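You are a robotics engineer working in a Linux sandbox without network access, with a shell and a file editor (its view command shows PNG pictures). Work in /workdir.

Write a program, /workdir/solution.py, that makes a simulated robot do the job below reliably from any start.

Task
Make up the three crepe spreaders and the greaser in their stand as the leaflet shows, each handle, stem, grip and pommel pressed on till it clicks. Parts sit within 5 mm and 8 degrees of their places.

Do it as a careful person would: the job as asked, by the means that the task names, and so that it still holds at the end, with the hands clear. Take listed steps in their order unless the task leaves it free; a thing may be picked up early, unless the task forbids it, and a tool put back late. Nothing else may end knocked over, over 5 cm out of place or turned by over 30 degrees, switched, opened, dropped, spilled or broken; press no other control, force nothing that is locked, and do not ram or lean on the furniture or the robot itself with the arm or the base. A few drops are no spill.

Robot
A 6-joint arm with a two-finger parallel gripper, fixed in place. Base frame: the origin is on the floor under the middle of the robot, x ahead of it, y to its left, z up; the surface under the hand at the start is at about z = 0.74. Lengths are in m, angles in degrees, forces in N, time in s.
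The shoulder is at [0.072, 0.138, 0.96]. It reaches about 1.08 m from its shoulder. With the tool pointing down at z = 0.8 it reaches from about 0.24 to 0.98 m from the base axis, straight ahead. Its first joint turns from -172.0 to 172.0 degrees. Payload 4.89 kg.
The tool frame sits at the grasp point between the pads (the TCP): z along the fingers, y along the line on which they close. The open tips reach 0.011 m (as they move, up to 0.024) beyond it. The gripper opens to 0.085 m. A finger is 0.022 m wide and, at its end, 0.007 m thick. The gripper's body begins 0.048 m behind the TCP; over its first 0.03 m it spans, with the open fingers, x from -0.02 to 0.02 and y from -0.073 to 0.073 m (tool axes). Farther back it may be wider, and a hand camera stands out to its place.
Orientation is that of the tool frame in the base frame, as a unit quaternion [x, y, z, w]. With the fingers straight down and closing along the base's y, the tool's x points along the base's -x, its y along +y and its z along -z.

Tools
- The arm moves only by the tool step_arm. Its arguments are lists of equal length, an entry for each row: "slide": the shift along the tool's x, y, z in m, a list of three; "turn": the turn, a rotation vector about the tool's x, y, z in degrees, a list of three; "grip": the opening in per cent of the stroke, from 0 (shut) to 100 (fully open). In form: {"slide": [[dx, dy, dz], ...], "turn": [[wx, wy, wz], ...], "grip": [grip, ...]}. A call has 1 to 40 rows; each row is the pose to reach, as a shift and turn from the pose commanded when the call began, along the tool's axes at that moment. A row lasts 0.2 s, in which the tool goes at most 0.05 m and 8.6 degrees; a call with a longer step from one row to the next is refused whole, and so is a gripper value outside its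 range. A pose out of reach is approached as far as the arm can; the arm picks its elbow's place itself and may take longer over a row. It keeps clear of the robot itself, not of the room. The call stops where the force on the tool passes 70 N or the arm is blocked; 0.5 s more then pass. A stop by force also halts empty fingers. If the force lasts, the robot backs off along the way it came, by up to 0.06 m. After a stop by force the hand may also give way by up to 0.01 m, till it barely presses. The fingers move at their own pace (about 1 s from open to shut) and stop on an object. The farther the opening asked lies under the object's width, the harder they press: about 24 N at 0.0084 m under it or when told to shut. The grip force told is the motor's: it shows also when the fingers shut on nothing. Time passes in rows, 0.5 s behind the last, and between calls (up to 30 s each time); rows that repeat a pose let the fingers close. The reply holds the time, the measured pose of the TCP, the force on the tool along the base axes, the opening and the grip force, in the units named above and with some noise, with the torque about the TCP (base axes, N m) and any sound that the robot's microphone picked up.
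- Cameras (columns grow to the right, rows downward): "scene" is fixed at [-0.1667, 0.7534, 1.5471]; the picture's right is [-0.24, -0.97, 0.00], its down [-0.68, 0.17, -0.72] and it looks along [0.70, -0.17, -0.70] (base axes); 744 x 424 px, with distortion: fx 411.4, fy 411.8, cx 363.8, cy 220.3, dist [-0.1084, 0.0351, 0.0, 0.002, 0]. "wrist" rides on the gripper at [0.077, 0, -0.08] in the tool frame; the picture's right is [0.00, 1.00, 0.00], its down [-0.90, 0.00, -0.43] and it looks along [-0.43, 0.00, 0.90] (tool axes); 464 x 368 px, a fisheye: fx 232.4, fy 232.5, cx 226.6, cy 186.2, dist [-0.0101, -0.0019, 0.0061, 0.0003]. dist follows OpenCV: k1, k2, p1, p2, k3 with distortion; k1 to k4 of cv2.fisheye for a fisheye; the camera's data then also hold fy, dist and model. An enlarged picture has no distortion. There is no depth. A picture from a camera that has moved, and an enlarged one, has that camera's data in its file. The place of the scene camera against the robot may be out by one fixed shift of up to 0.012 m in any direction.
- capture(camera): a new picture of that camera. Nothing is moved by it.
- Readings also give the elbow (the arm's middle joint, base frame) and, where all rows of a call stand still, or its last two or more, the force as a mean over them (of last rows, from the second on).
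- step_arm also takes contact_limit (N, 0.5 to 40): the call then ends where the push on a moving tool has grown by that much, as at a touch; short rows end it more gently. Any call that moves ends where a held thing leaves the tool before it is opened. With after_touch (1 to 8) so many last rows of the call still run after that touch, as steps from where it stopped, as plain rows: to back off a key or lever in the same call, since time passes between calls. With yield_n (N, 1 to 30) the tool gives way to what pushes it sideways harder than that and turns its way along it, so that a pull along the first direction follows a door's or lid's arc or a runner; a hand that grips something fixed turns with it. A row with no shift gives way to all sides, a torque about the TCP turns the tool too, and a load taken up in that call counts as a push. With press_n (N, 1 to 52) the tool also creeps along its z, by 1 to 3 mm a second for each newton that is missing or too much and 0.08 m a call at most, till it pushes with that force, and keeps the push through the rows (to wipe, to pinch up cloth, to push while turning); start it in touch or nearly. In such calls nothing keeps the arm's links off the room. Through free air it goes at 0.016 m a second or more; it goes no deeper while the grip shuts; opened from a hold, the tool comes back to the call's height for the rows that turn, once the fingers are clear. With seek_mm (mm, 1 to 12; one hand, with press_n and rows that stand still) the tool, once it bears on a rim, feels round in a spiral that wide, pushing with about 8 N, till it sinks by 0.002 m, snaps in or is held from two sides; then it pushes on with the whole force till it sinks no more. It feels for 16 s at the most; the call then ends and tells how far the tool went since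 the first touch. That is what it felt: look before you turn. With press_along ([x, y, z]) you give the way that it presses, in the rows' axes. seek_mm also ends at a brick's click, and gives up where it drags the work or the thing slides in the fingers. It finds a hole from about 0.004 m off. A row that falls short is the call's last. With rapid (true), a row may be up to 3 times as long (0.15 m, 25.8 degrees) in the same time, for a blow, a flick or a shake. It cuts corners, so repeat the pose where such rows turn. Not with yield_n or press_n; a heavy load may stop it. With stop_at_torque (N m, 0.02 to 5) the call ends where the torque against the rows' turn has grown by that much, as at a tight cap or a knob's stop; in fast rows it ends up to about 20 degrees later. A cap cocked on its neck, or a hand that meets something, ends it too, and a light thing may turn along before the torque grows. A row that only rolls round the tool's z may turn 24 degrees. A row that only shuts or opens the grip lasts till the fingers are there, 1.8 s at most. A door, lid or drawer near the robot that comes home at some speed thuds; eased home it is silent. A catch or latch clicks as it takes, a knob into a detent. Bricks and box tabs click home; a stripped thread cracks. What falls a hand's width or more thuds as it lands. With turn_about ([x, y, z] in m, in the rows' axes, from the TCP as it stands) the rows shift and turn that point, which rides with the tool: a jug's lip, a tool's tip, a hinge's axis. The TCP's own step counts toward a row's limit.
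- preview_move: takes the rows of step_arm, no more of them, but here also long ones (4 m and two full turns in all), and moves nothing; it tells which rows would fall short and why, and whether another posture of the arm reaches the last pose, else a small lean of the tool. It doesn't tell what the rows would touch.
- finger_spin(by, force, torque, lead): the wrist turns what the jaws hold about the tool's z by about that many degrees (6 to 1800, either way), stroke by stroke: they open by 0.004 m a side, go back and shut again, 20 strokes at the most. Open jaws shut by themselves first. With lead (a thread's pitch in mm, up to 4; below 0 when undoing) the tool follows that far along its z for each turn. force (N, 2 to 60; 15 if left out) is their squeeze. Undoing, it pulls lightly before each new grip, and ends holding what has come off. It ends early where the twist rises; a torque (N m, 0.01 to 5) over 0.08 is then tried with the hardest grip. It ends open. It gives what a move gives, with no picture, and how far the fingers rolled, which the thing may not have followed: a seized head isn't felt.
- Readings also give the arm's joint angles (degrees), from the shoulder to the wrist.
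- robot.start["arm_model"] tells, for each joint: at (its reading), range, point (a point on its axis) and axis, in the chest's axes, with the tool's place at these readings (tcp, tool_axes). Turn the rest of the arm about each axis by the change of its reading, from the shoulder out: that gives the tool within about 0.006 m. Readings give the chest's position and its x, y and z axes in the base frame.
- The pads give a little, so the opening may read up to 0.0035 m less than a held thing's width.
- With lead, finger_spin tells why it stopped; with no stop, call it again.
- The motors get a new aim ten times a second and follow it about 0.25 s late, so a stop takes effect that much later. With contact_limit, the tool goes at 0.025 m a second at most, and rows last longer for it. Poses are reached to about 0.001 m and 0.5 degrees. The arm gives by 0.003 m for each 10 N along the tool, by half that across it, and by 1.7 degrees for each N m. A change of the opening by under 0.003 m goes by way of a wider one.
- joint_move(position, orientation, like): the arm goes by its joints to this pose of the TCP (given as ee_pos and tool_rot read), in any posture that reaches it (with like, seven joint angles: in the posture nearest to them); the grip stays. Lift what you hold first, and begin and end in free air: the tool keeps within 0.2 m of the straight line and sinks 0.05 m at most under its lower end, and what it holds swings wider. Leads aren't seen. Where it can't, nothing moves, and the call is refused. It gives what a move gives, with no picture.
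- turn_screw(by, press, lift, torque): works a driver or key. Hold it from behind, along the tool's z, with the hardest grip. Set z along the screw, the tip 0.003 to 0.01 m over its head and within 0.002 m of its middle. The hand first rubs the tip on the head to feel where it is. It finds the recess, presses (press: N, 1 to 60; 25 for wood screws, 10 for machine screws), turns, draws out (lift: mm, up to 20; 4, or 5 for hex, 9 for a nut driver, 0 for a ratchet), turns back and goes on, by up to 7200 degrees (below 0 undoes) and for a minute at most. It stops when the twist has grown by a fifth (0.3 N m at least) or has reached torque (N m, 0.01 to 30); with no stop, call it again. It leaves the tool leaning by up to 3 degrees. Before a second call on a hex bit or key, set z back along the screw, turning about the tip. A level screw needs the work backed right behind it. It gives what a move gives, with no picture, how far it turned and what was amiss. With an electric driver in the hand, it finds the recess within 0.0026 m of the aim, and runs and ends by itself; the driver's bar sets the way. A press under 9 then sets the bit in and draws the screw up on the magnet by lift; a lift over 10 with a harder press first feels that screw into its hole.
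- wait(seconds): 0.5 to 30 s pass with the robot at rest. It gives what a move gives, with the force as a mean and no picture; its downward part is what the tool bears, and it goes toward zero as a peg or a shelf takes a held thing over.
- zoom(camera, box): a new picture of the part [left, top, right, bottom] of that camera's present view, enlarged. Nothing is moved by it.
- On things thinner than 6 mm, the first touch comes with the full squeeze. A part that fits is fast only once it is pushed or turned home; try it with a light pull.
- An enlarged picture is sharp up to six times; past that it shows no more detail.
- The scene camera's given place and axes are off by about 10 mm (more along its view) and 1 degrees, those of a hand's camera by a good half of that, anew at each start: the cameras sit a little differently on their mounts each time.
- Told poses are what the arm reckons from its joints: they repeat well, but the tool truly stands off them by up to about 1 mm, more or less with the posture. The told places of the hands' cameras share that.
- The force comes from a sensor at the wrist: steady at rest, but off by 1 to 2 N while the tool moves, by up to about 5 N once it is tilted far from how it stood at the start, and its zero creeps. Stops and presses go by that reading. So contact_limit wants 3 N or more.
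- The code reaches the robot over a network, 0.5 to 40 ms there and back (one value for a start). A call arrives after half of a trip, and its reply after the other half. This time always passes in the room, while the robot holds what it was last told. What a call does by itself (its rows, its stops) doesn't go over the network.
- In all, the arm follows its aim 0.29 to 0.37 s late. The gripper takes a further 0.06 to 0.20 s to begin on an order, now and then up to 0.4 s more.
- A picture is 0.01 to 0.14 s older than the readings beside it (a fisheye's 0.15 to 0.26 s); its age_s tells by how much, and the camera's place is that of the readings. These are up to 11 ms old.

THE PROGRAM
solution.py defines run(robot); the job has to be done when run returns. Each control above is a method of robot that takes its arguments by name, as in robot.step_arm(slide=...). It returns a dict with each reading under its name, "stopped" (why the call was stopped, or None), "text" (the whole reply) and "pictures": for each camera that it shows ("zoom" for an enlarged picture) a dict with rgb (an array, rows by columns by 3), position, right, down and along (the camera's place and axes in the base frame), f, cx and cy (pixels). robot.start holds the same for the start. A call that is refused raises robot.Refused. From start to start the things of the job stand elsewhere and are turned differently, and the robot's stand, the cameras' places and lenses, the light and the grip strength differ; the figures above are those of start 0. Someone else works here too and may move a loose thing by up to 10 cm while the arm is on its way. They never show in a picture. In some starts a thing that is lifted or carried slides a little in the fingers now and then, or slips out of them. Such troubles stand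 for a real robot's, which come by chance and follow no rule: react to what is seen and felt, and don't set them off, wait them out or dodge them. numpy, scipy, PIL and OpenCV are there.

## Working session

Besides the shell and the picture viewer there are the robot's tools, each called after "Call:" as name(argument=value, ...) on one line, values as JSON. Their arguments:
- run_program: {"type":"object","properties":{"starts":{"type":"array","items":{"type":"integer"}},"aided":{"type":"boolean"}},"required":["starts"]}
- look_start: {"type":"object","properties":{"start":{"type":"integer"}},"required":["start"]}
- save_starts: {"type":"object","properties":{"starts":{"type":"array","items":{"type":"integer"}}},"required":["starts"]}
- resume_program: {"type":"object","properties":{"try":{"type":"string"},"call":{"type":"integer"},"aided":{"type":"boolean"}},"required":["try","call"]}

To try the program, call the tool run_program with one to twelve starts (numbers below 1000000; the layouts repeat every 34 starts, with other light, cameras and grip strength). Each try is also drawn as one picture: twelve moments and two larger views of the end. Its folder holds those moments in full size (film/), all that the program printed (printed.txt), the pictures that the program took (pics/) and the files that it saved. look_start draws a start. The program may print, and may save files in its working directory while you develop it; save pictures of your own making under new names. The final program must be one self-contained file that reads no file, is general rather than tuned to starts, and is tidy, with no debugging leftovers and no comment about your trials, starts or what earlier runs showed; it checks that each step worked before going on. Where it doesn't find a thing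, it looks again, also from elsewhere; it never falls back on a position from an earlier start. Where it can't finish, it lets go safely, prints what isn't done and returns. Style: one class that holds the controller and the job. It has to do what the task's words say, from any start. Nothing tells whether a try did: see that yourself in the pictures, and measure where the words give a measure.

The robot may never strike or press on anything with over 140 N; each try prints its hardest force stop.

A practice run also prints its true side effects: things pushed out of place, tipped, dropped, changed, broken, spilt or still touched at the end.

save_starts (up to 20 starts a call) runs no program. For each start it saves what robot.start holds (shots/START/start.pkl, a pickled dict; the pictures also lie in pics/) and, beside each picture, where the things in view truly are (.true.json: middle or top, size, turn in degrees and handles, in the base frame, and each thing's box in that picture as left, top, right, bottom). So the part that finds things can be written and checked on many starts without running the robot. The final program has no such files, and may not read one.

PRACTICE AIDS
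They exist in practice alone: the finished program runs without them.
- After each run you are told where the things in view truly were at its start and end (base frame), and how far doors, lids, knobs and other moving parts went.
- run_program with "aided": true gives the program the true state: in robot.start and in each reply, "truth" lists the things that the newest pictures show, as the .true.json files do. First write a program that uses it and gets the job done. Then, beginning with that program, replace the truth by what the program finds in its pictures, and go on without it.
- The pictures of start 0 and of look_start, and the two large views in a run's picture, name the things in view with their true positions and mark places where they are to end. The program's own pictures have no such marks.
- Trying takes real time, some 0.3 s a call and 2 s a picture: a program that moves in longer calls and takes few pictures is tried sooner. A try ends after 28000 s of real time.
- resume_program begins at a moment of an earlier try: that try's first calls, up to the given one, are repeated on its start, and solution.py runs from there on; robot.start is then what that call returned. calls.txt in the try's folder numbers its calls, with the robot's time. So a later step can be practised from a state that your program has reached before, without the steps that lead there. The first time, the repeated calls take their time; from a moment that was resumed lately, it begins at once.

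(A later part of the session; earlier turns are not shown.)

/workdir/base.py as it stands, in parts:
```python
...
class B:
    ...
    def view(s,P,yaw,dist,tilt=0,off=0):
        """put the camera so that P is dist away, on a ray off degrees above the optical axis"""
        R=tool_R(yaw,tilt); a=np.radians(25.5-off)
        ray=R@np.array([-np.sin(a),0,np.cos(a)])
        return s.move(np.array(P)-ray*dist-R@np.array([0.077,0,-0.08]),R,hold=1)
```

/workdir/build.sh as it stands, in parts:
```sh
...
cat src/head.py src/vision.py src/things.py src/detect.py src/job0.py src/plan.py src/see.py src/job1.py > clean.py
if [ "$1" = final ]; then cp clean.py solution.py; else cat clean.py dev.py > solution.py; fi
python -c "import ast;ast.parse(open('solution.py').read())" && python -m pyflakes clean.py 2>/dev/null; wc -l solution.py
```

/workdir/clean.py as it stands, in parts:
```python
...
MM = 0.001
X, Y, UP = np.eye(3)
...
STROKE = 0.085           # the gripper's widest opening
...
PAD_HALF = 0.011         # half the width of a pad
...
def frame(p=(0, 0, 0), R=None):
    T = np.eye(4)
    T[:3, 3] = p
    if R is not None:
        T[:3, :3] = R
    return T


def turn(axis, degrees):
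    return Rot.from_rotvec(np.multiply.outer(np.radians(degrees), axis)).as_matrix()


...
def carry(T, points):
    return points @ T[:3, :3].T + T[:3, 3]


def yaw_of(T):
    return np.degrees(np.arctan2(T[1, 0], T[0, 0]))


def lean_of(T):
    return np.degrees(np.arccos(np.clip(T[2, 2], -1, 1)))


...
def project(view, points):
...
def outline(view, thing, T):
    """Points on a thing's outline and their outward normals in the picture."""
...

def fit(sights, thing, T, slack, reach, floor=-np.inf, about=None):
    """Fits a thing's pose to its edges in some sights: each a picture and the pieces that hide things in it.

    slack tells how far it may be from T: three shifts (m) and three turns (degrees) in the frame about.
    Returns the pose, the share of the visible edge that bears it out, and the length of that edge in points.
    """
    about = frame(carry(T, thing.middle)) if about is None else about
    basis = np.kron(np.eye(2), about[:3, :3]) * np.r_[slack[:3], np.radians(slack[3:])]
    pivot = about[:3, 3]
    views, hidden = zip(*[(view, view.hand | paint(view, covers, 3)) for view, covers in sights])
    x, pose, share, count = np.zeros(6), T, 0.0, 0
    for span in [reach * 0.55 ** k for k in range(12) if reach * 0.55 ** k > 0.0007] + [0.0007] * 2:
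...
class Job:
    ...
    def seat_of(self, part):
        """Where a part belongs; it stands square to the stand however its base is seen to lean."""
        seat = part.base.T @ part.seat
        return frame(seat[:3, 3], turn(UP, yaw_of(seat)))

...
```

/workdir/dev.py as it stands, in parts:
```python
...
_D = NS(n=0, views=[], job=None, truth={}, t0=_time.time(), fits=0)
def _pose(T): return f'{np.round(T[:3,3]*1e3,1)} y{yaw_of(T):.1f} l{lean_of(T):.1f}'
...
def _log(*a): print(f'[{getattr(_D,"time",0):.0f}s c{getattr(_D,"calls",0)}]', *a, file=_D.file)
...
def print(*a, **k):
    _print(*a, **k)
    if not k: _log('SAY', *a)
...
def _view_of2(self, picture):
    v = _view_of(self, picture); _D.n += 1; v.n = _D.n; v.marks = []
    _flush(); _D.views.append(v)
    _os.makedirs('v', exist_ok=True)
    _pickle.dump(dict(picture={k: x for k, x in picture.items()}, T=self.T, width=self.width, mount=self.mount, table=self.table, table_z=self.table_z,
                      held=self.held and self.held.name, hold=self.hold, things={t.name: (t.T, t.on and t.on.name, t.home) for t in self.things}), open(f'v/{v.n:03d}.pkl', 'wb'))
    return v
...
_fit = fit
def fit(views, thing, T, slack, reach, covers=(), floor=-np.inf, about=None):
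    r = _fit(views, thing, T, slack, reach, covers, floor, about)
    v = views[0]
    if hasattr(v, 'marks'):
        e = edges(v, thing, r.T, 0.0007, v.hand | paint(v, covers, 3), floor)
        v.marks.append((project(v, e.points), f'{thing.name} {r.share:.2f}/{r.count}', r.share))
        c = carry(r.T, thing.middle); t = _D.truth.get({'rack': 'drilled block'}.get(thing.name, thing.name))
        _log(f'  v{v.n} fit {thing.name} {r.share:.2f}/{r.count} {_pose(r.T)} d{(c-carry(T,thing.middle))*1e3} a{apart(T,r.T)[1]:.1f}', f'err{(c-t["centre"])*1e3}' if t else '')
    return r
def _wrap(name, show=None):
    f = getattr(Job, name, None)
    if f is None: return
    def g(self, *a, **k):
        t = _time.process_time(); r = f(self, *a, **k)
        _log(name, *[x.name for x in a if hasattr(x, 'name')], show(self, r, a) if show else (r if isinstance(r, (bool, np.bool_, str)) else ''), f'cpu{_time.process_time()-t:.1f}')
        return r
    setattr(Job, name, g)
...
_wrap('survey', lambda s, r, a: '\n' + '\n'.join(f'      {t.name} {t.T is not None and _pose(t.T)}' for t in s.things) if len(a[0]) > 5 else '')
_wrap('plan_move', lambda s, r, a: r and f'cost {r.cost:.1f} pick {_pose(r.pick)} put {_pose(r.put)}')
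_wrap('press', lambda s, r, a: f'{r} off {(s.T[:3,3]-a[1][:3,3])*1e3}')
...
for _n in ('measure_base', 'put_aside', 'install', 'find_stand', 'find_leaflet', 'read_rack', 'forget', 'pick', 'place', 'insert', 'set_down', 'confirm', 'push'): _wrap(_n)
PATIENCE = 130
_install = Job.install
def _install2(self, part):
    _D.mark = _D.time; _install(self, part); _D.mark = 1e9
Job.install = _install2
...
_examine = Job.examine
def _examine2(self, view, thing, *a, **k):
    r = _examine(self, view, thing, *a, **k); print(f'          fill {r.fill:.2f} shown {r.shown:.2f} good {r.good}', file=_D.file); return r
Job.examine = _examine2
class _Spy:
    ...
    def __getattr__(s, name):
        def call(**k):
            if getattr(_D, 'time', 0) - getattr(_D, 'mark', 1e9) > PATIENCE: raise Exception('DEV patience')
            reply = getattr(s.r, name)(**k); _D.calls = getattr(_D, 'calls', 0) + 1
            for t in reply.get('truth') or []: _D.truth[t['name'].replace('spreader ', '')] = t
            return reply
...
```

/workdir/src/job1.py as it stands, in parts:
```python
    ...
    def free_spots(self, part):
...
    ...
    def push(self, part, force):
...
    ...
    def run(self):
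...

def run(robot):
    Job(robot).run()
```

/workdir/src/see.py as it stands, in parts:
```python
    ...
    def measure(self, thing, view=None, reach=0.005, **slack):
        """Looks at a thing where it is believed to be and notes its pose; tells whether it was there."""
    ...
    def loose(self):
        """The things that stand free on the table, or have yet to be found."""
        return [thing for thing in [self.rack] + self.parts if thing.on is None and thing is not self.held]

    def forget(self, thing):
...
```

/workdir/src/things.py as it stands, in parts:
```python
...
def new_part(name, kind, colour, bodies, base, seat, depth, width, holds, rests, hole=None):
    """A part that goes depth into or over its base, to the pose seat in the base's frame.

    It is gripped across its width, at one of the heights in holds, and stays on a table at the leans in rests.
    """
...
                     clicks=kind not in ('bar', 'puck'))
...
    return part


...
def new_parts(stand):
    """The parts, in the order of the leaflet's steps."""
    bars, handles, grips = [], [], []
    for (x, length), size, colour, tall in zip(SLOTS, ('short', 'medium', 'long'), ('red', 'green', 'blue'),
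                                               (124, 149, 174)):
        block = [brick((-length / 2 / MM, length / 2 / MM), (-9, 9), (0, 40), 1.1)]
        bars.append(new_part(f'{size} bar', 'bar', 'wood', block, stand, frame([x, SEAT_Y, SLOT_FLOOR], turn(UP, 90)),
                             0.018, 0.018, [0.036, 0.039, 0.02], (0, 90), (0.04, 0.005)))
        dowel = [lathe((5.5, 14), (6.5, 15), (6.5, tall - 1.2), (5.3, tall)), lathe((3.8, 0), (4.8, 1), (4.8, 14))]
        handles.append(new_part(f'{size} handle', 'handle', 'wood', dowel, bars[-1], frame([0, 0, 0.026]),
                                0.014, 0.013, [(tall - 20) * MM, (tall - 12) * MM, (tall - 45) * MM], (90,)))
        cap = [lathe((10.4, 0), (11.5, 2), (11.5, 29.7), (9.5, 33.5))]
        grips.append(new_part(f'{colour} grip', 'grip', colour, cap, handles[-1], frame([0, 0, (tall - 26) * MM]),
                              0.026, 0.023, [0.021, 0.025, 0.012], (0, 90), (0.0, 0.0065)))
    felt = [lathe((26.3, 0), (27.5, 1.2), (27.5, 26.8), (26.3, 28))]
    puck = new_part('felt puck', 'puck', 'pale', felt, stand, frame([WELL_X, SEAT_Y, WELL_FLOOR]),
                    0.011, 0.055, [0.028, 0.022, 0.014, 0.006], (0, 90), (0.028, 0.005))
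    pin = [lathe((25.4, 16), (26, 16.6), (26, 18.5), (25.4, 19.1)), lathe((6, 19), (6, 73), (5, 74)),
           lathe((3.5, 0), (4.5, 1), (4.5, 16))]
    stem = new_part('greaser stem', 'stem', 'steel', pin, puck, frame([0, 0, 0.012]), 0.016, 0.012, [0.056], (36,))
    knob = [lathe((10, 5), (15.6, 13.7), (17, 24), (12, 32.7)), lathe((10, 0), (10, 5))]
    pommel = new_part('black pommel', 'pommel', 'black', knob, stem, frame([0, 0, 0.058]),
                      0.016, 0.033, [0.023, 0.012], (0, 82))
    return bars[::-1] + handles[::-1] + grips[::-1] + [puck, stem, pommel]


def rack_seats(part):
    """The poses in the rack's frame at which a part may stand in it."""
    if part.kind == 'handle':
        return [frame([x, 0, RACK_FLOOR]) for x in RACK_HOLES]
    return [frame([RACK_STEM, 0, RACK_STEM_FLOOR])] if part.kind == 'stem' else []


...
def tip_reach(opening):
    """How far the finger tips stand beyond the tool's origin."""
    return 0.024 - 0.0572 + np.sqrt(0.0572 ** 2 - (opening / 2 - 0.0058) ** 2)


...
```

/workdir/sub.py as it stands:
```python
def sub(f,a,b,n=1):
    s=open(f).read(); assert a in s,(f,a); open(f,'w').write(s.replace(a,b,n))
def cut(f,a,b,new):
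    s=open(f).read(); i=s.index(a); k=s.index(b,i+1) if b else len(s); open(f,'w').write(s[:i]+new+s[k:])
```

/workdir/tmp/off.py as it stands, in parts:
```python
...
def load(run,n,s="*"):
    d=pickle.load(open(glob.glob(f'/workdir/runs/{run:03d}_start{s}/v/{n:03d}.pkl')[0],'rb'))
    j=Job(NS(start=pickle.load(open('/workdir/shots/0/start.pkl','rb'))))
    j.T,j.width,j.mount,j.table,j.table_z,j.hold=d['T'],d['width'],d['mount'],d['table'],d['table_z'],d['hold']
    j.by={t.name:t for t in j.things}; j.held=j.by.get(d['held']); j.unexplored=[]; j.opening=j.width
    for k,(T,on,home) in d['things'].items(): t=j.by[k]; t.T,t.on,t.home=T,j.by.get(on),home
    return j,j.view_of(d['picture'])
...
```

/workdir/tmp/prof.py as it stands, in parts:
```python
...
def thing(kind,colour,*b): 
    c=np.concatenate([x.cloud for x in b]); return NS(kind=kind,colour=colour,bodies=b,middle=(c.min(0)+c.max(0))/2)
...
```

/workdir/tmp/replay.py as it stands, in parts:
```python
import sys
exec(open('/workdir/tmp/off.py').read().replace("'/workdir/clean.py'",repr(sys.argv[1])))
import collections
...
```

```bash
sub('src/head.py',"HOVER =","LEAST_SPAN = 0.6         # the share of a part's width under which the fingers are empty\nHOVER =")
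# ---- plan
cut('src/plan.py',"    def grasps(self",None,'''    def stance(self, part, T, G, width, solids):
        """The best tool pose that holds a part at T with the grasp G, and what it costs (None: there is none)."""
        poses = T @ SPINS[::1 if part.round else len(SPINS) // 2] @ G
        slant = abs(poses[:, 2, 1])
        poses = poses[(poses[:, 2, 2] < -0.35) & (slant < min(slant.min() + 0.1, 0.6))]
        balls = hand_balls(width + FINGER_GAP, tip_reach(width))
        gap = np.ones(len(poses))
        for rise in np.linspace(0, HOVER, 4):
            if len(poses):
                gap = np.minimum(gap, self.room(raised(poses, rise), balls, solids))
                poses, gap = poses[gap > -self.daring], gap[gap > -self.daring]
        if not len(poses):
            return None, np.inf
        wide = self.room(poses, balls[balls[:, 3] > 0.01], solids)
        joints = self.posture(poses[:, :3, 3], poses[:, :3, 2])
        cost = (np.maximum(0.015 - wide, 0) * 120 - np.minimum(gap, 0) * 1000 + abs(poses[:, 2, 1]) * 10
                + np.maximum(joints.excess + 0.012, 0) * 50 + abs(self.roll_of(poses, joints)) / 300)
        return poses[cost.argmin()], cost.min()

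    def plan_move(self, part, start, goal):
        """The cheapest grasp that serves both at the start and at the goal, or None."""
        ends = [(T, self.solids({part.name: T}), self.stances.setdefault(T.tobytes(), {})) for T in (start, goal)]
        best = None
        for k, grasp in enumerate(part.grasps):
            if best and grasp.cost >= best.cost:
                break
            cost, poses = grasp.cost, []
            for T, solids, known in ends:
                if cost < np.inf:
                    if k not in known:
                        known[k] = self.stance(part, T, grasp.G, grasp.width, solids)
                    poses.append(known[k][0])
                    cost += known[k][1]
            if cost < (best.cost if best else np.inf):
                best = NS(pick=poses[0], put=poses[1], width=grasp.width, cost=cost)
        return best
''')
sub('src/things.py','''    return new_thing(name, kind, colour, bodies, hole, base=base, seat=seat, depth=depth, width=width, holds=holds,
                     rests=rests, clicks=kind not in ('bar', 'puck'))
''','''    part = new_thing(name, kind, colour, bodies, hole, base=base, seat=seat, depth=depth, width=width, rests=rests,
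                     clicks=kind not in ('bar', 'puck'))
    part.grasps = grasps_of(part, holds)
    return part
''')
sub('src/things.py',"def grasps_of(part):","def grasps_of(part, holds):")
sub('src/things.py',"enumerate(part.holds)","enumerate(holds)")
sub('src/vision.py',"def carry(T, points):","SPINS = np.stack([frame(R=R) for R in turn(UP, np.arange(0, 360, 7.5))])\n\n\ndef carry(T, points):")
E
python - <<'E'
exec(open('/workdir/sub.py').read())
f='/workdir/src/see.py'
sub(f,'''        """Brings the camera to look at a point from the first free one of some sides; tells whether it got there."""
        for slope in slopes:
            for heading in headings:
                R = tool_axes(heading, slope - 12)
                pose = frame(point - tool_axes(heading, slope)[:, 2] * distance - R @ self.lens[:3, 3], R)
                if self.room(pose[None], self.balls(STROKE), self.solids())[0] > 0.015 and self.travel(pose, STROKE):
                    return True
        return False
''','''        """Brings the camera to look at a point from the first free one of some sides; tells whether it got there."""
        for slope, heading in product(slopes, headings):
            R, opening = tool_axes(heading, slope - 12), None if self.held else STROKE
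            pose = frame(point - tool_axes(heading, slope)[:, 2] * distance - R @ self.lens[:3, 3], R)
            if self.room(pose[None], self.balls(opening), self.solids())[0] > 0.015 and self.travel(pose, opening):
                return True
        return False

    def over_stand(self, thing, T):
        """Whether all of a thing is over the stand's top."""
        corners = carry(np.linalg.inv(self.stand.T) @ T, thing.cloud)
        return thing is not self.stand and bool((abs(corners[:, :2]) < self.stand.cloud.max(0)[:2]).all())
''')
cut(f,"    def floor_of","    def covers",'''    def floor_of(self, thing, T=None):
        """The height below which a thing may be sunk in what it stands in."""
        T, on = thing.T if T is None else T, thing.on
        if on is None and self.over_stand(thing, T):
            on = self.stand
        if on is None or on.T is None or thing.kind in ('grip', 'pommel'):
            return -np.inf
        return carry(on.T, UP * on.height)[2] + 0.001

''')
sub(f,"foot = max(self.floor_of(thing), np.concatenate(clouds_of(thing, T))[:, 2].min())","foot = max(self.floor_of(thing, T), carry(T, thing.cloud)[:, 2].min())")
sub(f,"""        if thing.colour != 'wood' or not (thing is self.held or (thing.kind == 'handle' and thing.on is thing.base)):
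            return []
        return [cloud for other in self.things if other.colour in ('wood', 'rack') and other.T is not None
                and other is not thing for cloud in clouds_of(other, floor=self.floor_of(other))]
""","""        if thing.colour != 'wood' or thing.on is self.rack:
            return []
        return [cloud for other in self.things if other.colour == 'wood' and other.T is not None
                and other not in (thing, self.held) for cloud in clouds_of(other, floor=self.floor_of(other))]
""".replace("other not in (thing, self.held)","other is not thing"))
cut(f,"    def examine","    def measure(",'''    def examine(self, view, thing, T, reach, rise=0.0003, lean=0.2):
        """Fits a thing that stands near T, and rates the fit."""
        covers, floor = self.covers(view, thing, T) + self.blends(thing), self.floor_of(thing, T)
        spin = 0 if thing.round and abs(T[2, 2]) > 0.98 else np.degrees(reach / min(0.07, 0.7 * np.ptp(thing.cloud)))
        about = frame(T[:3, 3]) if thing.on is not None else None
        result = fit([(view, covers)], thing, T, [reach, reach, rise, lean, lean, spin], reach, floor, about)
        result.fill, result.shown = agreement(view, thing, result.T, covers, floor)
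        result.hole = hollow(view, thing, result.T, covers) if result.shown else 0.0
        result.good = result.share > 0.55 and result.count > 40 and (result.fill > 0.3 or thing.on is not None)
        return result

''')
sub(f,"fit([view], self.leaflet, T @ frame([shift, 0, 0]), [0.02, 0.02, 0.01, 1, 1, 5], 0.02)\n                           for shift in (0, -0.04, 0.04, -0.08, 0.08)]","fit([(view, [])], self.leaflet, T @ frame([shift, 0, 0]), [0.02, 0.02, 0.01, 1, 1, 5], 0.02)\n                           for shift in (0, -0.04, 0.04, -0.08, 0.08)]")
sub(f,"fit([view], stand, T,","fit([(view, [])], stand, T,")
s=open(f).read().replace("self.stand.bodies[0].cloud","self.stand.cloud").replace("stand.bodies[0].cloud","stand.cloud"); open(f,'w').write(s)
cut(f,"    def forget",None,'''    def forget(self, thing):
        """Notes that a thing is not where it was believed to be; what stands in the rack has gone with it."""
        thing.last_seen = carry(thing.T, thing.middle)
        thing.doubts += 1
        for other in self.things:
            if other.on is thing:
                other.T, other.last_seen = None, thing.last_seen
        thing.T, thing.on, thing.home = None, None, False

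    def accounted(self, view):
        """The mask of what the hand and the known things but the stand cover in a picture."""
        known = [cloud for thing in self.things if thing.T is not None and thing is not self.held
                 and thing is not self.stand for cloud in clouds_of(thing, floor=self.floor_of(thing))]
        return paint(view, known, 2) | view.hand

    def strange(self, view, colour):
        """Marks the colour wherever no known thing accounts for it."""
        return colour_map(view, colour) * (1 - self.accounted(view))

    def patches(self, view, sought):
        """Each strange patch of colour on the table: which of the sought things it may be, and its corners."""
        known = paint(view, [cloud for thing in self.things if thing.T is not None and thing is not self.leaflet
                             for cloud in clouds_of(thing)], 2)
        backdrop = np.maximum(colour_map(view, 'table'), known)
        for colour in dict.fromkeys(thing.colour for thing in sought):
            for blob in sorted(blobs(self.strange(view, colour) > 0.5), key=lambda blob: -blob.area):
                rows, columns = np.nonzero(blob.mask)
                points = np.array([ground(view, pixel, self.table_z + 0.018)
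                                   for pixel in product((columns.min(), columns.max()), (rows.min(), rows.max()))])
                size = np.sqrt(blob.area) * np.linalg.norm(points.mean(0) - view.T[:3, 3]) / view.f
                things = [thing for thing in sought if thing.colour == colour and 0.5 < size / thing.size < 3.2]
                border = (cv2.dilate(blob.mask.astype(np.uint8), np.ones((13, 13))) > blob.mask) & (view.hand == 0)
                if not things or backdrop[border].mean() < 0.5 or self.strange(view, colour)[blob.mask].mean() < 0.4:
                    continue
                first = things[0]
                if first.kind in ('grip', 'pommel', 'puck'):
                    T = frame(ground(view, blob.middle, self.table_z + first.middle[2]) - first.middle)
                    if agreement(view, first, T)[0] < (0.3 if first.T is None else 0.5):
                        continue
                yield things, points, blob.mask[[0, -1]].any() or blob.mask[:, [0, -1]].any()

    def notice(self, view):
        """Brings what is known of the things that stand on the table in line with a wide picture."""
        for thing in self.loose():
            if thing.T is not None:
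                fill, shown = agreement(view, thing, thing.T, self.covers(view, thing, thing.T))
                if shown > 0.6 and fill < 0.25:
                    self.forget(thing)
        standing = [thing for thing in self.loose()
                    if thing is self.rack or (thing.doubts < 2 and 0 in thing.rests)]
        for things, points, cut in self.patches(view, standing):
            self.identify(self.look(points, 0.1 if cut else 0.025), things, points)

    def identify(self, view, things, points):
        """Finds out which things stand upright in a patch of colour between some points, and where."""
        centre, radius = points.mean(0), np.ptp(points[:, :2], axis=0).max() / 2
        while things:
            results = []
            for thing in things:
                T = self.guess(view, thing, centre, radius)
                result = None if T is None else self.examine(view, thing, T, 0.006)
                least = 0.55 if thing.kind in ('pommel', 'rack') else 0.72
                if result and result.share > least and result.fill > 0.55 and result.shown > 0.8 and result.hole >= 0:
                    results.append((result.share + result.fill + result.hole, thing, result.T))
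            if not results:
                return
            _, thing, T = max(results, key=lambda result: result[0])
            self.shift(thing, T)
            things = [other for other in things if other is not thing]

    def guess(self, view, thing, centre, radius):
        """Roughly where near centre a thing stands upright, or None."""
        image = self.strange(view, thing.colour)
        if thing is self.rack:
            image = np.maximum(image, self.strange(view, 'steel'))
        if not thing.round:
            return match_box(view, image, thing, centre, radius, self.table_z)
        found = blobs(cv2.morphologyEx(image, cv2.MORPH_CLOSE, np.ones((5, 5))) > 0.5)
        places = [ground(view, blob.middle, self.table_z + thing.middle[2])
                  for blob in sorted(found, key=lambda blob: -blob.area)]
        return next((frame(place - thing.middle) for place in places
                     if np.linalg.norm(place - centre) < radius + 0.02), None)

    def read_rack(self):
        """Looks at the rack from the side to tell which handle stands in which hole."""
        rack = self.rack
        racked = [part for part in self.parts if part.on is rack]
        centre = carry(rack.T, UP * 0.07)
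        sides = sorted(yaw_of(rack.T) + np.array([90, -90, 60, -60, 120, -120]),
                       key=lambda heading: abs(wrap(heading - self.azimuth(centre))))
        for side in sides:
            if all(part.T is not None for part in racked):
                return
            if not self.face(centre, 0.42, [side], (45, 35, 25)):
                continue
            view = self.look(carry(rack.T, np.r_[rack.cloud, [UP * 0.2]]), 0.02)
            self.measure(rack, view, 0.003)
            layouts = []
            for T, seats in product(rack.T @ SPINS[[0, 24]], product(*map(rack_seats, racked))):
                if len({seat[0, 3] for seat in seats}) == len(seats):
                    fills = [agreement(view, part, T @ seat, (), T[2, 3] + rack.height)[0]
                             for part, seat in zip(racked, seats)]
                    layouts.append((sum(fills), T, seats))
            _, rack.T, seats = max(layouts, key=lambda layout: layout[0])
            for part, seat in zip(racked, seats):
                part.T = rack.T @ seat
            for part in [part for part in racked if not self.measure(part, view, 0.002, lean=3)]:
                part.T = None
        for part in racked:
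            if part.T is None:
                part.on = None

    def settled(self, part, T):
        """What a part that is seen at T stands in (None: nothing), and its pose set true to what it rests on."""
        seats = [(part.base, self.seat_of(part))] if part.base is self.stand or part.base.home else []
        seats += [(self.rack, self.rack.T @ seat) for seat in rack_seats(part) if self.rack.T is not None]
        for on, seat in seats:
            off = T[:3, 3] - seat[:3, 3]
            if lean_of(T) < 12 and np.hypot(*off[:2]) < 0.007 and -0.005 < off[2] < part.depth - 0.004:
                return on, raised(seat, max(off[2], 0) * (on is not self.rack))
        R, middle = squared(part, T[:3, :3]), carry(T, part.middle)
        poses = [resting(part, R, np.r_[middle[:2], self.table_z + z]) for z in (0, STAND_TOP)]
        near = [pose for pose in poses if abs(carry(pose, part.middle)[2] - middle[2]) < 0.004]
        return None, near[0] if near else frame(middle - R @ part.middle, R)

    def study(self, parts, points):
        """Looks at a patch from several sides to find out which part it is and how it lies."""
        centre, radius = points.mean(0), np.ptp(points[:, :2], axis=0).max() / 2
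        margin = max(np.ptp(part.cloud) for part in parts) / 2 + 0.03
        views = [self.look(np.r_[points, [centre + UP * margin]], margin) for turned in (110, 0, -110)
                 if self.face(centre, 0.42, self.azimuth(centre) + turned * np.array([1, 0.75, 0.5]), (38, 28, 18))]
        results = []
        for part in parts if len(views) > 1 else []:
            sights = [(view, self.strange(view, part.colour), self.accounted(view)) for view in views]
            flip = nudged(np.eye(4), np.r_[0, 0, 0, np.pi * X], part.middle)
            for T, way in product(match_solid(sights, part, centre, radius, self.table_z), (np.eye(4), flip)):
                T = T @ way
                T = fit([(view, self.covers(view, part, T) + self.blends(part)) for view in views], part, T,
                        [0.005] * 3 + [15] * 3, 0.004, self.floor_of(part, T)).T
                part.on, T = self.settled(part, T)
                looks = [self.examine(view, part, T, 0.002) for view in views]
                share, fill, hole = np.average([(look.share, look.fill, look.hole) for look in looks], 0,
                                               [look.count + 1e-6 for look in looks])
                if share > 0.5 and fill > 0.4 and sum(look.count for look in looks) > 60:
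                    results.append((share + fill + hole / 2 + 4 * np.ptp(part.cloud), part, part.on, T))
                part.on = None
        if results:
            _, part, part.on, part.T = max(results, key=lambda result: result[0])

    def survey(self, wanted, near=None):
        """Looks over the table, from other sides too, till the wanted things are found."""
        middle = self.azimuth(self.stand.T[:3, 3])
        spots = [self.spot(middle + side, radius) for side, radius in
                 ((30, 0.58), (28, 0.86), (0, 0.86), (-28, 0.86), (-30, 0.58), (0, 0.45))]
        sights = [(spot, turned) for turned in (0, 70, -70) for spot in spots]
        if near is not None:
            spots.sort(key=lambda spot: np.linalg.norm(spot - near))
            sights = [(np.r_[near[:2], self.table_z], turned) for turned in (0, 60)] + [
                (spot, turned) for turned in (0, 70, -70) for spot in spots]
        for point, turned in sights:
            if all(thing.T is not None for thing in wanted):
                return
            if not self.face(point, 0.5, self.azimuth(point) + turned * np.array([1, 0.5]), (15, 25, 35, 5)):
                continue
            view = self.look(point, 0.28)
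            self.overviews.append(view)
            self.notice(view)
            if self.rack.T is not None:
                self.read_rack()
            if near is not None or turned:
                for parts, points, _ in self.patches(view, [part for part in self.parts if part.T is None]):
                    parts = [part for part in parts if part.T is None and part.on is None]
                    if parts:
                        self.study(parts, points)
        missing = [thing.name for thing in wanted if thing.T is None]
        if missing:
            raise RuntimeError('not found: ' + ', '.join(missing))
''')

f='/workdir/src/job1.py'
cut(f,"\n    # ------------------------------------------------------------ picking" if open(f).read().startswith("\n") else "    # ------------------------------------------------------------ picking","    def gauge_hold",'''
    # ------------------------------------------------------------ picking and placing

    def free_spots(self, part):
        """Some places on the table where there is room to set a part down, the nearest first."""
        middle = self.azimuth(self.stand.T[:3, 3])
        spots = np.array([self.spot(middle + side, radius) for side in range(-50, 51, 5)
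                          for radius in np.arange(0.45, 0.86, 0.05)])
        span = np.ptp(part.cloud) / 2 + 0.04
        around = spots[:, None] + turn(UP, np.arange(0, 360, 30))[:, :, 0] * span
        seen = np.max([sample(colour_map(view, 'table'), project(view, around)) for view in self.overviews], 0)
        others = [solid for thing in self.things if thing.T is not None and thing is not part
                  for solid in solids_of(thing, thing.T)]
        spots = spots[(seen.min(1) > 0.5) & (gap_to(others, spots[:, None], span) > 0.01)]
        chosen = []
        for spot in sorted(spots, key=lambda spot: np.linalg.norm(spot - part.T[:3, 3])):
            if all(np.linalg.norm(spot - other) > 0.09 for other in chosen):
                chosen.append(spot)
        return chosen[:8]

    def rests_for(self, part):
        """Poses at which a part can be left for a while, each with what it then stands in."""
        taken = [other.T[:2, 3] for other in self.parts if other.on is self.rack and other.T is not None]
        for seat in rack_seats(part) if self.rack.T is not None else []:
            T = self.rack.T @ seat
            if all(np.linalg.norm(T[:2, 3] - place) > 0.02 for place in taken):
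                yield self.rack, T
        attitudes = [turn(Y, lean) for lean in part.rests]
        up = part.T[2, :3]
        if np.abs(up).max() > 0.9 and all(abs(R[2]) @ abs(up) < 0.9 or up[2] < -0.9 for R in attitudes):
            attitudes.append(Rot.align_vectors([UP], [np.round(up)])[0].as_matrix())
        for R, spot in product(attitudes, self.free_spots(part)):
            for heading in (0,) if part.round and abs(R[2, 2]) > 0.99 else (180, 0, 90, -90, 135, -135, 45, -45):
                yield None, resting(part, turn(UP, self.azimuth(spot) + heading) @ R, spot)

    def choose_move(self, part):
        """How to take a part to its seat; or, where no one grasp serves, to a rest on the way there."""
        seat = self.seat_of(part)
        for self.daring, onward in ((0.0, True), (0.002, True), (0.002, False)):
            self.stances = {}
            plan = self.plan_move(part, part.T, seat)
            if plan:
                return plan, None
            for on, T in self.rests_for(part):
                plan = self.plan_move(part, part.T, T)
                if plan and (self.plan_move(part, T, seat) if onward else apart(part.T, T)[0] > 0.05):
                    return plan, (on, T)
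        raise RuntimeError(f'no grasp reaches the {part.name}')

    def pick(self, part, plan):
        """Grips a part as planned and lifts it; tells whether it is held."""
        opening = plan.width + FINGER_GAP
        if not self.travel(raised(plan.pick, HOVER), opening):
            return False
        believed = part.T
        self.notice(self.look(carry(part.T, part.middle), 0.13))
        if part.T is None:
            return False
        if not (self.measure(part, reach=0.002, lean=5) if part.on else self.measure(part)):
            self.forget(part.on if part.on is self.rack else part)
            return False
        pose = part.T @ np.linalg.inv(believed) @ plan.pick
        way = np.stack([raised(pose, rise) for rise in np.linspace(0, HOVER, 5)])
        gap = self.room(way, hand_balls(opening, tip_reach(plan.width)), self.solids(), False).min()
        if apart(plan.pick, pose)[0] > 0.015 or gap < -self.daring - 0.002:
            return False
        self.settle(raised(pose, HOVER), 0.0015)
        self.slide(pose, 0.005, contact_limit=5)
        if apart(self.T, pose)[0] < 0.004:
            self.settle(pose, 0.0007)
            self.fingers(0.0)
            if LEAST_SPAN * plan.width < self.width < plan.width + 0.003:
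                self.held, self.hold, self.span, part.on = part, np.linalg.inv(self.T) @ part.T, plan.width, None
                self.slide(raised(self.T, HOVER), 0.01, rest=1)
                return not self.lost_hold()
            self.fingers(opening)
        self.slide(raised(pose, HOVER), 0.01)
        self.forget(part.on if part.on is self.rack else part)
        return False

''')
sub(f,"view = self.look(np.concatenate(clouds_of(part, T)), 0.015)","view = self.look(carry(T, part.cloud), 0.015)")
sub(f,"tip_reach(part.width) - PAD_DEPTH","tip_reach(self.span) - PAD_DEPTH")
sub(f,"as_held(part,","squashed(part,")
sub(f,"""fit([view], model, raised(T, -drop), [reach, 0.0005, reach, 0.5, swing, 0.5], reach,
                         self.blends(part), about=pads)""","""fit([(view, self.blends(part))], model, raised(T, -drop), [reach, 0.0005, reach, 0.5, swing, 0.5],
                         reach, about=pads)""")
sub(f,"np.linalg.inv(self.hold), self.solids() + solids_of(part, goal))[0]","np.linalg.inv(self.hold), self.span, self.solids() + solids_of(part, goal))[0]")
sub(f,"spin = 180 * round(spin / 180) if self.held.kind == 'bar' else spin","spin = spin if self.held.round else 180 * round(spin / 180)")
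sub(f,"hand_clouds(part.width)","hand_clouds(self.span)")
sub(f,"self.fingers(part.width + FINGER_GAP)","self.fingers(self.span + FINGER_GAP)")
cut(f,"    def press(","    # ------------------------------------------------------------ the job",'''    def press(self, part, goal):
        """Lowers the held part into its seat and pushes ever harder till it clicks; tells whether it has gone in."""
        clicks = self.clicks
        for force in (4, 9, 22) if part.clicks else (4, 4):
            stopped = not self.slide(raised(goal, -0.002 - force / 2500), 0.0015, contact_limit=force)
            short = self.T[2, 3] - goal[2, 3]
            part.home = self.clicks > clicks and short < 0.004
            if self.clicks > clicks:
                return True
            if self.width < LEAST_SPAN * self.span:
                return False
            if not part.clicks and short < 0.003:
                return True
            if force == 9 and not (stopped and short < part.depth - 0.004):
                return False
        return short < part.depth / 2

    def push(self, part, force):
        """Presses on the top of a part in its seat with the shut fingers; tells whether it is down."""
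        seat, clicks = self.seat_of(part), self.clicks
        high = max(part.T[2, 3] - seat[2, 3], 0) + 0.014
        solids = self.solids({part.name: seat})
        for tilt in sorted(TILTS[abs(TILTS) < 65], key=abs):
            tips = frame(UP * part.height, tool_axes(0, tilt)) @ frame([np.sign(tilt) * 0.009, 0, -tip_reach(0)])
            pose, _ = self.stance(part, seat, raised(tips, 0.006), 0.0, solids)
            if pose is not None and self.travel(raised(pose, HOVER), 0.0):
                break
        else:
            return False
        pose = raised(pose, -0.006)
        self.settle(raised(pose, high), 0.0006)
        self.slide(raised(pose, -0.005), 0.0015, contact_limit=4)
        proud = self.T[2, 3] - pose[2, 3]
        self.slide(raised(pose, -0.004 - force / 2500), 0.0015, contact_limit=force)
        self.slide(raised(pose, HOVER), 0.01, rest=1)
        return self.clicks > clicks or abs(proud) < 0.002

    def confirm(self, part):
        """Checks that a part in its seat is home, and pushes it home if it is not."""
        seat = self.seat_of(part)
        if part.clicks:
            part.home = part.home or self.push(part, 36)
            if part.home:
                part.T = seat
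                return True
        for pushed in () if part.clicks else (False, True):
            if not self.measure(part, reach=0.002, rise=0.003, lean=3):
                break
            if np.linalg.norm(seat[:3, 3] - part.T[:3, 3]) < 0.004 and lean_of(part.T) < 3:
                part.T, part.home = frame([*part.T[:2, 3], seat[2, 3]], turn(UP, yaw_of(part.T))), True
                return True
            if not pushed:
                self.push(part, 6)
        part.doubts += 1
        self.forget(part)
        return False

    def set_down(self, on, goal):
        """Sets the held part down on the table or in the rack; tells whether it did."""
        part, put = self.held, self.put_pose(goal)
        if put is None or not self.travel(raised(put, HOVER)):
            return False
        self.gauge_hold()
        if on is not None:
            goal = np.linalg.inv(on.T) @ goal
            self.measure(on, reach=0.002)
            goal = on.T @ goal
        put = self.aim(put, goal)
        self.settle(raised(put, 0.01 if on is None else 0.035), 0.0007)
        self.slide(raised(put, -0.004), 0.0015, contact_limit=4)
        if self.lost_hold():
            return False
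        if self.T[2, 3] > put[2, 3] + 0.008:
            self.slide(raised(put, HOVER), 0.01)
            return False
        self.release(put @ self.hold, on)
        return True

    def put_aside(self):
        """Frees the hand of a part that it cannot seat as it holds it."""
        for on, T in self.rests_for(self.held):
            if self.held is None or self.set_down(on, T):
                return
        raise RuntimeError('there is no place to set a part down')

    def install(self, part):
        tried = False
        for _ in range(14):
            self.survey([part], part.last_seen)
            if part.on is part.base and not tried:
                tried = True
                if self.confirm(part):
                    return
                continue
            plan, rest = self.choose_move(part)
            if not self.pick(part, plan):
                continue
            tried = False
            self.gauge_hold()
            if rest is not None:
                self.set_down(*rest)
            elif self.insert(part):
                self.release(self.seat_of(part), part.base)
            if self.held is not None:
                self.put_aside()
        raise RuntimeError(f'the {part.name} would not go into its place')

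''')
cut(f,"    def release(","    def insert(",'''    def release(self, T, on):
        """Lets go of the held part, which stands at T in the thing on, and lifts the hand."""
        part = self.held
        self.fingers(self.span + FINGER_GAP)
        self.held, part.T, part.on = None, T, on
        self.slide(raised(self.T, HOVER), 0.01, rest=1)

''')
E
./build.sh; head -c 300 src/job1.py; tail -5 src/see.py
```

```text
1716 solution.py

    # ------------------------------------------------------------ picking and placing

    def free_spots(self, part):
        """Some places on the table where there is room to set a part down, the nearest first."""
        middle = self.azimuth(self.stand.T[:3, 3])
        spots = np.array([self                    if parts:
                        self.study(parts, points)
        missing = [thing.name for thing in wanted if thing.T is None]
        if missing:
            raise RuntimeError('not found: ' + ', '.join(missing))
```

```bash
cd /workdir && python - <<'E'
exec(open('sub.py').read())
f='src/job1.py'
sub(f,"np.sign(tilt) * 0.009, 0, -tip_reach(0)","-np.sign(tilt) * PAD_HALF, 0, -tip_reach(0)")
cut(f,"        attitudes = [turn(Y, lean)","            for heading in (0,) if","        for R, spot in product(part.rests, self.free_spots(part)):\n")
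cut(f,"    def confirm(","    def set_down",'''    def sits(self, part):
        """Sees whether a part that does not click is down in its seat."""
        seat = self.seat_of(part)
        if not self.measure(part, reach=0.002, rise=0.003, lean=3):
            return False
        if np.linalg.norm(seat[:3, 3] - part.T[:3, 3]) > 0.004 or lean_of(part.T) > 3:
            return False
        part.T = frame([*part.T[:2, 3], seat[2, 3]], turn(UP, yaw_of(part.T)))
        return True

    def confirm(self, part):
        """Checks that a part in its seat is home, and pushes it home if it is not."""
        if part.clicks:
            part.home = part.home or self.push(part, 36)
            part.T = self.seat_of(part)
        else:
            part.home = self.sits(part) or (self.push(part, 6) and self.sits(part))
        if not part.home:
            part.doubts += 1
            self.forget(part)
        return part.home

''')
f='src/things.py'
sub(f,"and stays on a table at the leans in rests.","and stays on a table in the attitudes in rests.")
sub(f,"    bars, handles, grips = [], [], []\n","    bars, handles, grips = [], [], []\n    any_way = list(turn(Y, [0, 90, 180]))\n")
sub(f,"[0.036, 0.039, 0.02], (0, 90),","[0.036, 0.039, 0.02], any_way + [turn(X, 90)],")
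sub(f,"(tall - 45) * MM], (90,))","(tall - 45) * MM], [turn(Y, 90)])")
sub(f,"[0.021, 0.025, 0.012], (0, 90),","[0.021, 0.025, 0.012], any_way,")
sub(f,"[0.028, 0.022, 0.014, 0.006], (0, 90),","[0.028, 0.022, 0.014, 0.006], any_way,")
sub(f,"frame([0, 0, 0.012]), 0.016, 0.012, [0.056], (36,))","frame([0, 0, 0.012]),\n                    0.016, 0.012, [0.056], turn(Y, [36, 110]))")
sub(f,"[0.023, 0.012], (0, 82))","[0.023, 0.012], turn(Y, [0, 82, 180]))")
sub('src/see.py',"""        standing = [thing for thing in self.loose()
                    if thing is self.rack or (thing.doubts < 2 and 0 in thing.rests)]
""","""        standing = [thing for thing in self.loose()
                    if thing is self.rack or (thing.doubts < 2 and not rack_seats(thing))]
""")
f='dev.py'
sub(f,"""def fit(views, thing, T, slack, reach, covers=(), floor=-np.inf, about=None):
    r = _fit(views, thing, T, slack, reach, covers, floor, about)
    v = views[0]
    if hasattr(v, 'marks'):""","""def fit(sights, thing, T, slack, reach, floor=-np.inf, about=None):
    r = _fit(sights, thing, T, slack, reach, floor, about)
    v, covers = sights[0]
    if hasattr(v, 'marks') and not getattr(_D, 'quiet', 0):""")
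sub(f,"r = _examine(self, view, thing, *a, **k); print(f'          fill {r.fill:.2f} shown {r.shown:.2f} good {r.good}', file=_D.file); return r",
"r = _examine(self, view, thing, *a, **k); print(f'          v{view.n} {thing.name} share {r.share:.2f}/{r.count} fill {r.fill:.2f} shown {r.shown:.2f} hole {r.hole:.2f} good {r.good} up {r.T[2,:3]}', file=_D.file); return r")
sub(f,"held=self.held and self.held.name,","held=self.held and self.held.name, span=self.span, truth=dict(_D.truth),")
sub(f,"_wrap('plan_move', lambda s, r, a: r and f'cost {r.cost:.1f} pick {_pose(r.pick)} put {_pose(r.put)}')","_wrap('choose_move', lambda s, r, a: f'cost {r[0].cost:.1f} w{r[0].width} pick {_pose(r[0].pick)} put {_pose(r[0].put)} ' + (f'REST {r[1][0] and r[1][0].name} {r[1][1][2,:3]}' if r[1] else ''))")
sub(f,"PATIENCE = 130",'''_study = Job.study
def _study2(self, parts, points):
    _D.quiet = 1; t0 = _time.process_time(); n = _D.n; _study(self, parts, points); _D.quiet = 0
    _pickle.dump(dict(parts=[p.name for p in parts], points=points, views=list(range(n + 1, _D.n + 1)), found={p.name: p.T for p in parts}), open(f'v/study{n+1:03d}.pk', 'wb'))
    for p in parts:
        t = _D.truth.get(p.name)
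        _log('STUDY', f'v{n+1}', p.name, 'none' if p.T is None else f'{carry(p.T, p.middle)*1e3} up {p.T[2,:3]} on {p.on and p.on.name} err {t and (carry(p.T, p.middle) - t["centre"])*1e3}', f'cpu{_time.process_time()-t0:.1f}')
        for v in _D.views if p.T is not None else []:
            if v.n > n: v.marks.append((project(v, outline(v, p, p.T)[0]), p.name, 1))
Job.study = _study2
exec(open('/workdir/tmp/knobs.py').read()) if 0 else None
#KNOBS''')
sub(f,"    _D.mark = _D.time; _install(self, part); _D.mark = 1e9","""    _D.mark = _D.time; _D.job = self
    _D.drop = int(_D.rng.integers(*DROP_ROWS)) if _D.rng.uniform() < DROPS.get(part.kind, 0) else None
    if part.kind in SKIP: return
    _install(self, part); _D.mark = 1e9""")
sub(f,"            reply = getattr(s.r, name)(**k);","""            if name == 'step_arm' and getattr(_D, 'drop', None) is not None and _D.job.held is not None and 'contact_limit' not in k:
                n = len(k['grip'])
                if _D.drop < n:
                    m = _D.drop + 2; wide = min(100, 100 * (_D.job.span + 0.012) / STROKE)
                    s.r.step_arm(slide=k['slide'][:m], turn=k['turn'][:m], grip=([0] * _D.drop + [wide] * 2)[:min(m, n)])
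                    reply = dict(s.r.step_arm(slide=[[0, 0, 0]], turn=[[0, 0, 0]], grip=[0])); reply['stopped'] = 'DEV DROP'
                    _D.drop = None; _D.calls += 2
                    return reply
                _D.drop -= n
            reply = getattr(s.r, name)(**k);""")
sub(f,"def run(robot):\n","def run(robot):\n    _D.rng = np.random.default_rng(int(robot.start['pictures']['scene']['rgb'].sum()) + SEED)\n")
sub(f,"exec(open('/workdir/tmp/knobs.py').read()) if 0 else None\n#KNOBS","")
sub('build.sh',"cat clean.py dev.py","cat clean.py knobs.py dev.py")
sub('tmp/off.py',"j.opening=j.width","j.opening=j.width; j.span=d.get('span') or (j.held and j.held.width); j.truth=d.get('truth')")
E
cat > knobs.py <<'E'

PATIENCE, SEED, DROP_ROWS, SKIP = 420, 0, (3, 45), ()
DROPS = dict(bar=0.3, handle=0.3, grip=0.3, puck=0.6, stem=0.6, pommel=0.6)
E
./build.sh && python tmp/replay.py clean.py
```

```text
1742 solution.py
bar    held    117 share [0.82 0.91 0.98] fill [0. 0. 0.] err [0.82 1.4  2.13]
bar    stand   118 share [0.91 0.97 1.  ] fill [0.92 0.94 0.97] err [0.82 1.39 1.84]
bar    table   125 share [0.9  0.95 1.  ] fill [0.9  0.93 0.97] err [0.95 1.82 3.32]
grip   held    114 share [0.93 0.97 0.99] fill [0. 0. 0.] err [1.15 1.88 2.81]
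grip   table   121 share [0.74 0.86 1.  ] fill [0.82 0.86 0.95] err [0.85 1.7  3.41]
handle bar     57 share [0.97 0.99 1.  ] fill [0.85 0.93 0.97] err [1.   1.65 2.82]
handle held    113 share [0.97 0.98 1.  ] fill [0. 0. 0.] err [1.04 1.72 2.5 ]
handle rack    56 share [0.79 0.82 0.95] fill [0.35 0.39 0.49] err [0.75 1.34 1.89]
handle rack0   59 share [0.75 0.88 0.98] fill [0.57 0.58 0.65] err [1.15 2.48 3.88]
pommel held    35 share [0.83 0.89 0.97] fill [0. 0. 0.] err [0.77 1.29 1.75]
pommel table   53 share [0.65 0.71 0.92] fill [0.81 0.82 0.9 ] err [0.95 1.83 3.19]
puck   held    26 share [0.96 0.97 0.99] fill [0. 0. 0.] err [0.74 1.37 1.76]
puck   stand   54 share [0.81 0.86 1.  ] fill [0.88 0.92 0.97] err [0.8  1.69 2.25]
puck   table   47 share [0.83 0.88 1.  ] fill [0.9  0.93 0.97] err [0.9  1.66 2.69]
rack   table   53 share [0.71 0.74 0.83] fill [0.77 0.77 0.8 ] err [1.11 1.92 2.97]
stem   held    36 share [0.7  0.78 0.91] fill [0. 0. 0.] err [1.58 2.21 2.57]
stem   rack    18 share [0.95 0.96 0.97] fill [0.98 0.99 0.99] err [0.78 1.5  1.6 ]
stem   rack0   19 share [0.74 0.74 0.85] fill [0.94 0.94 0.96] err [1.15 2.45 3.04]
```

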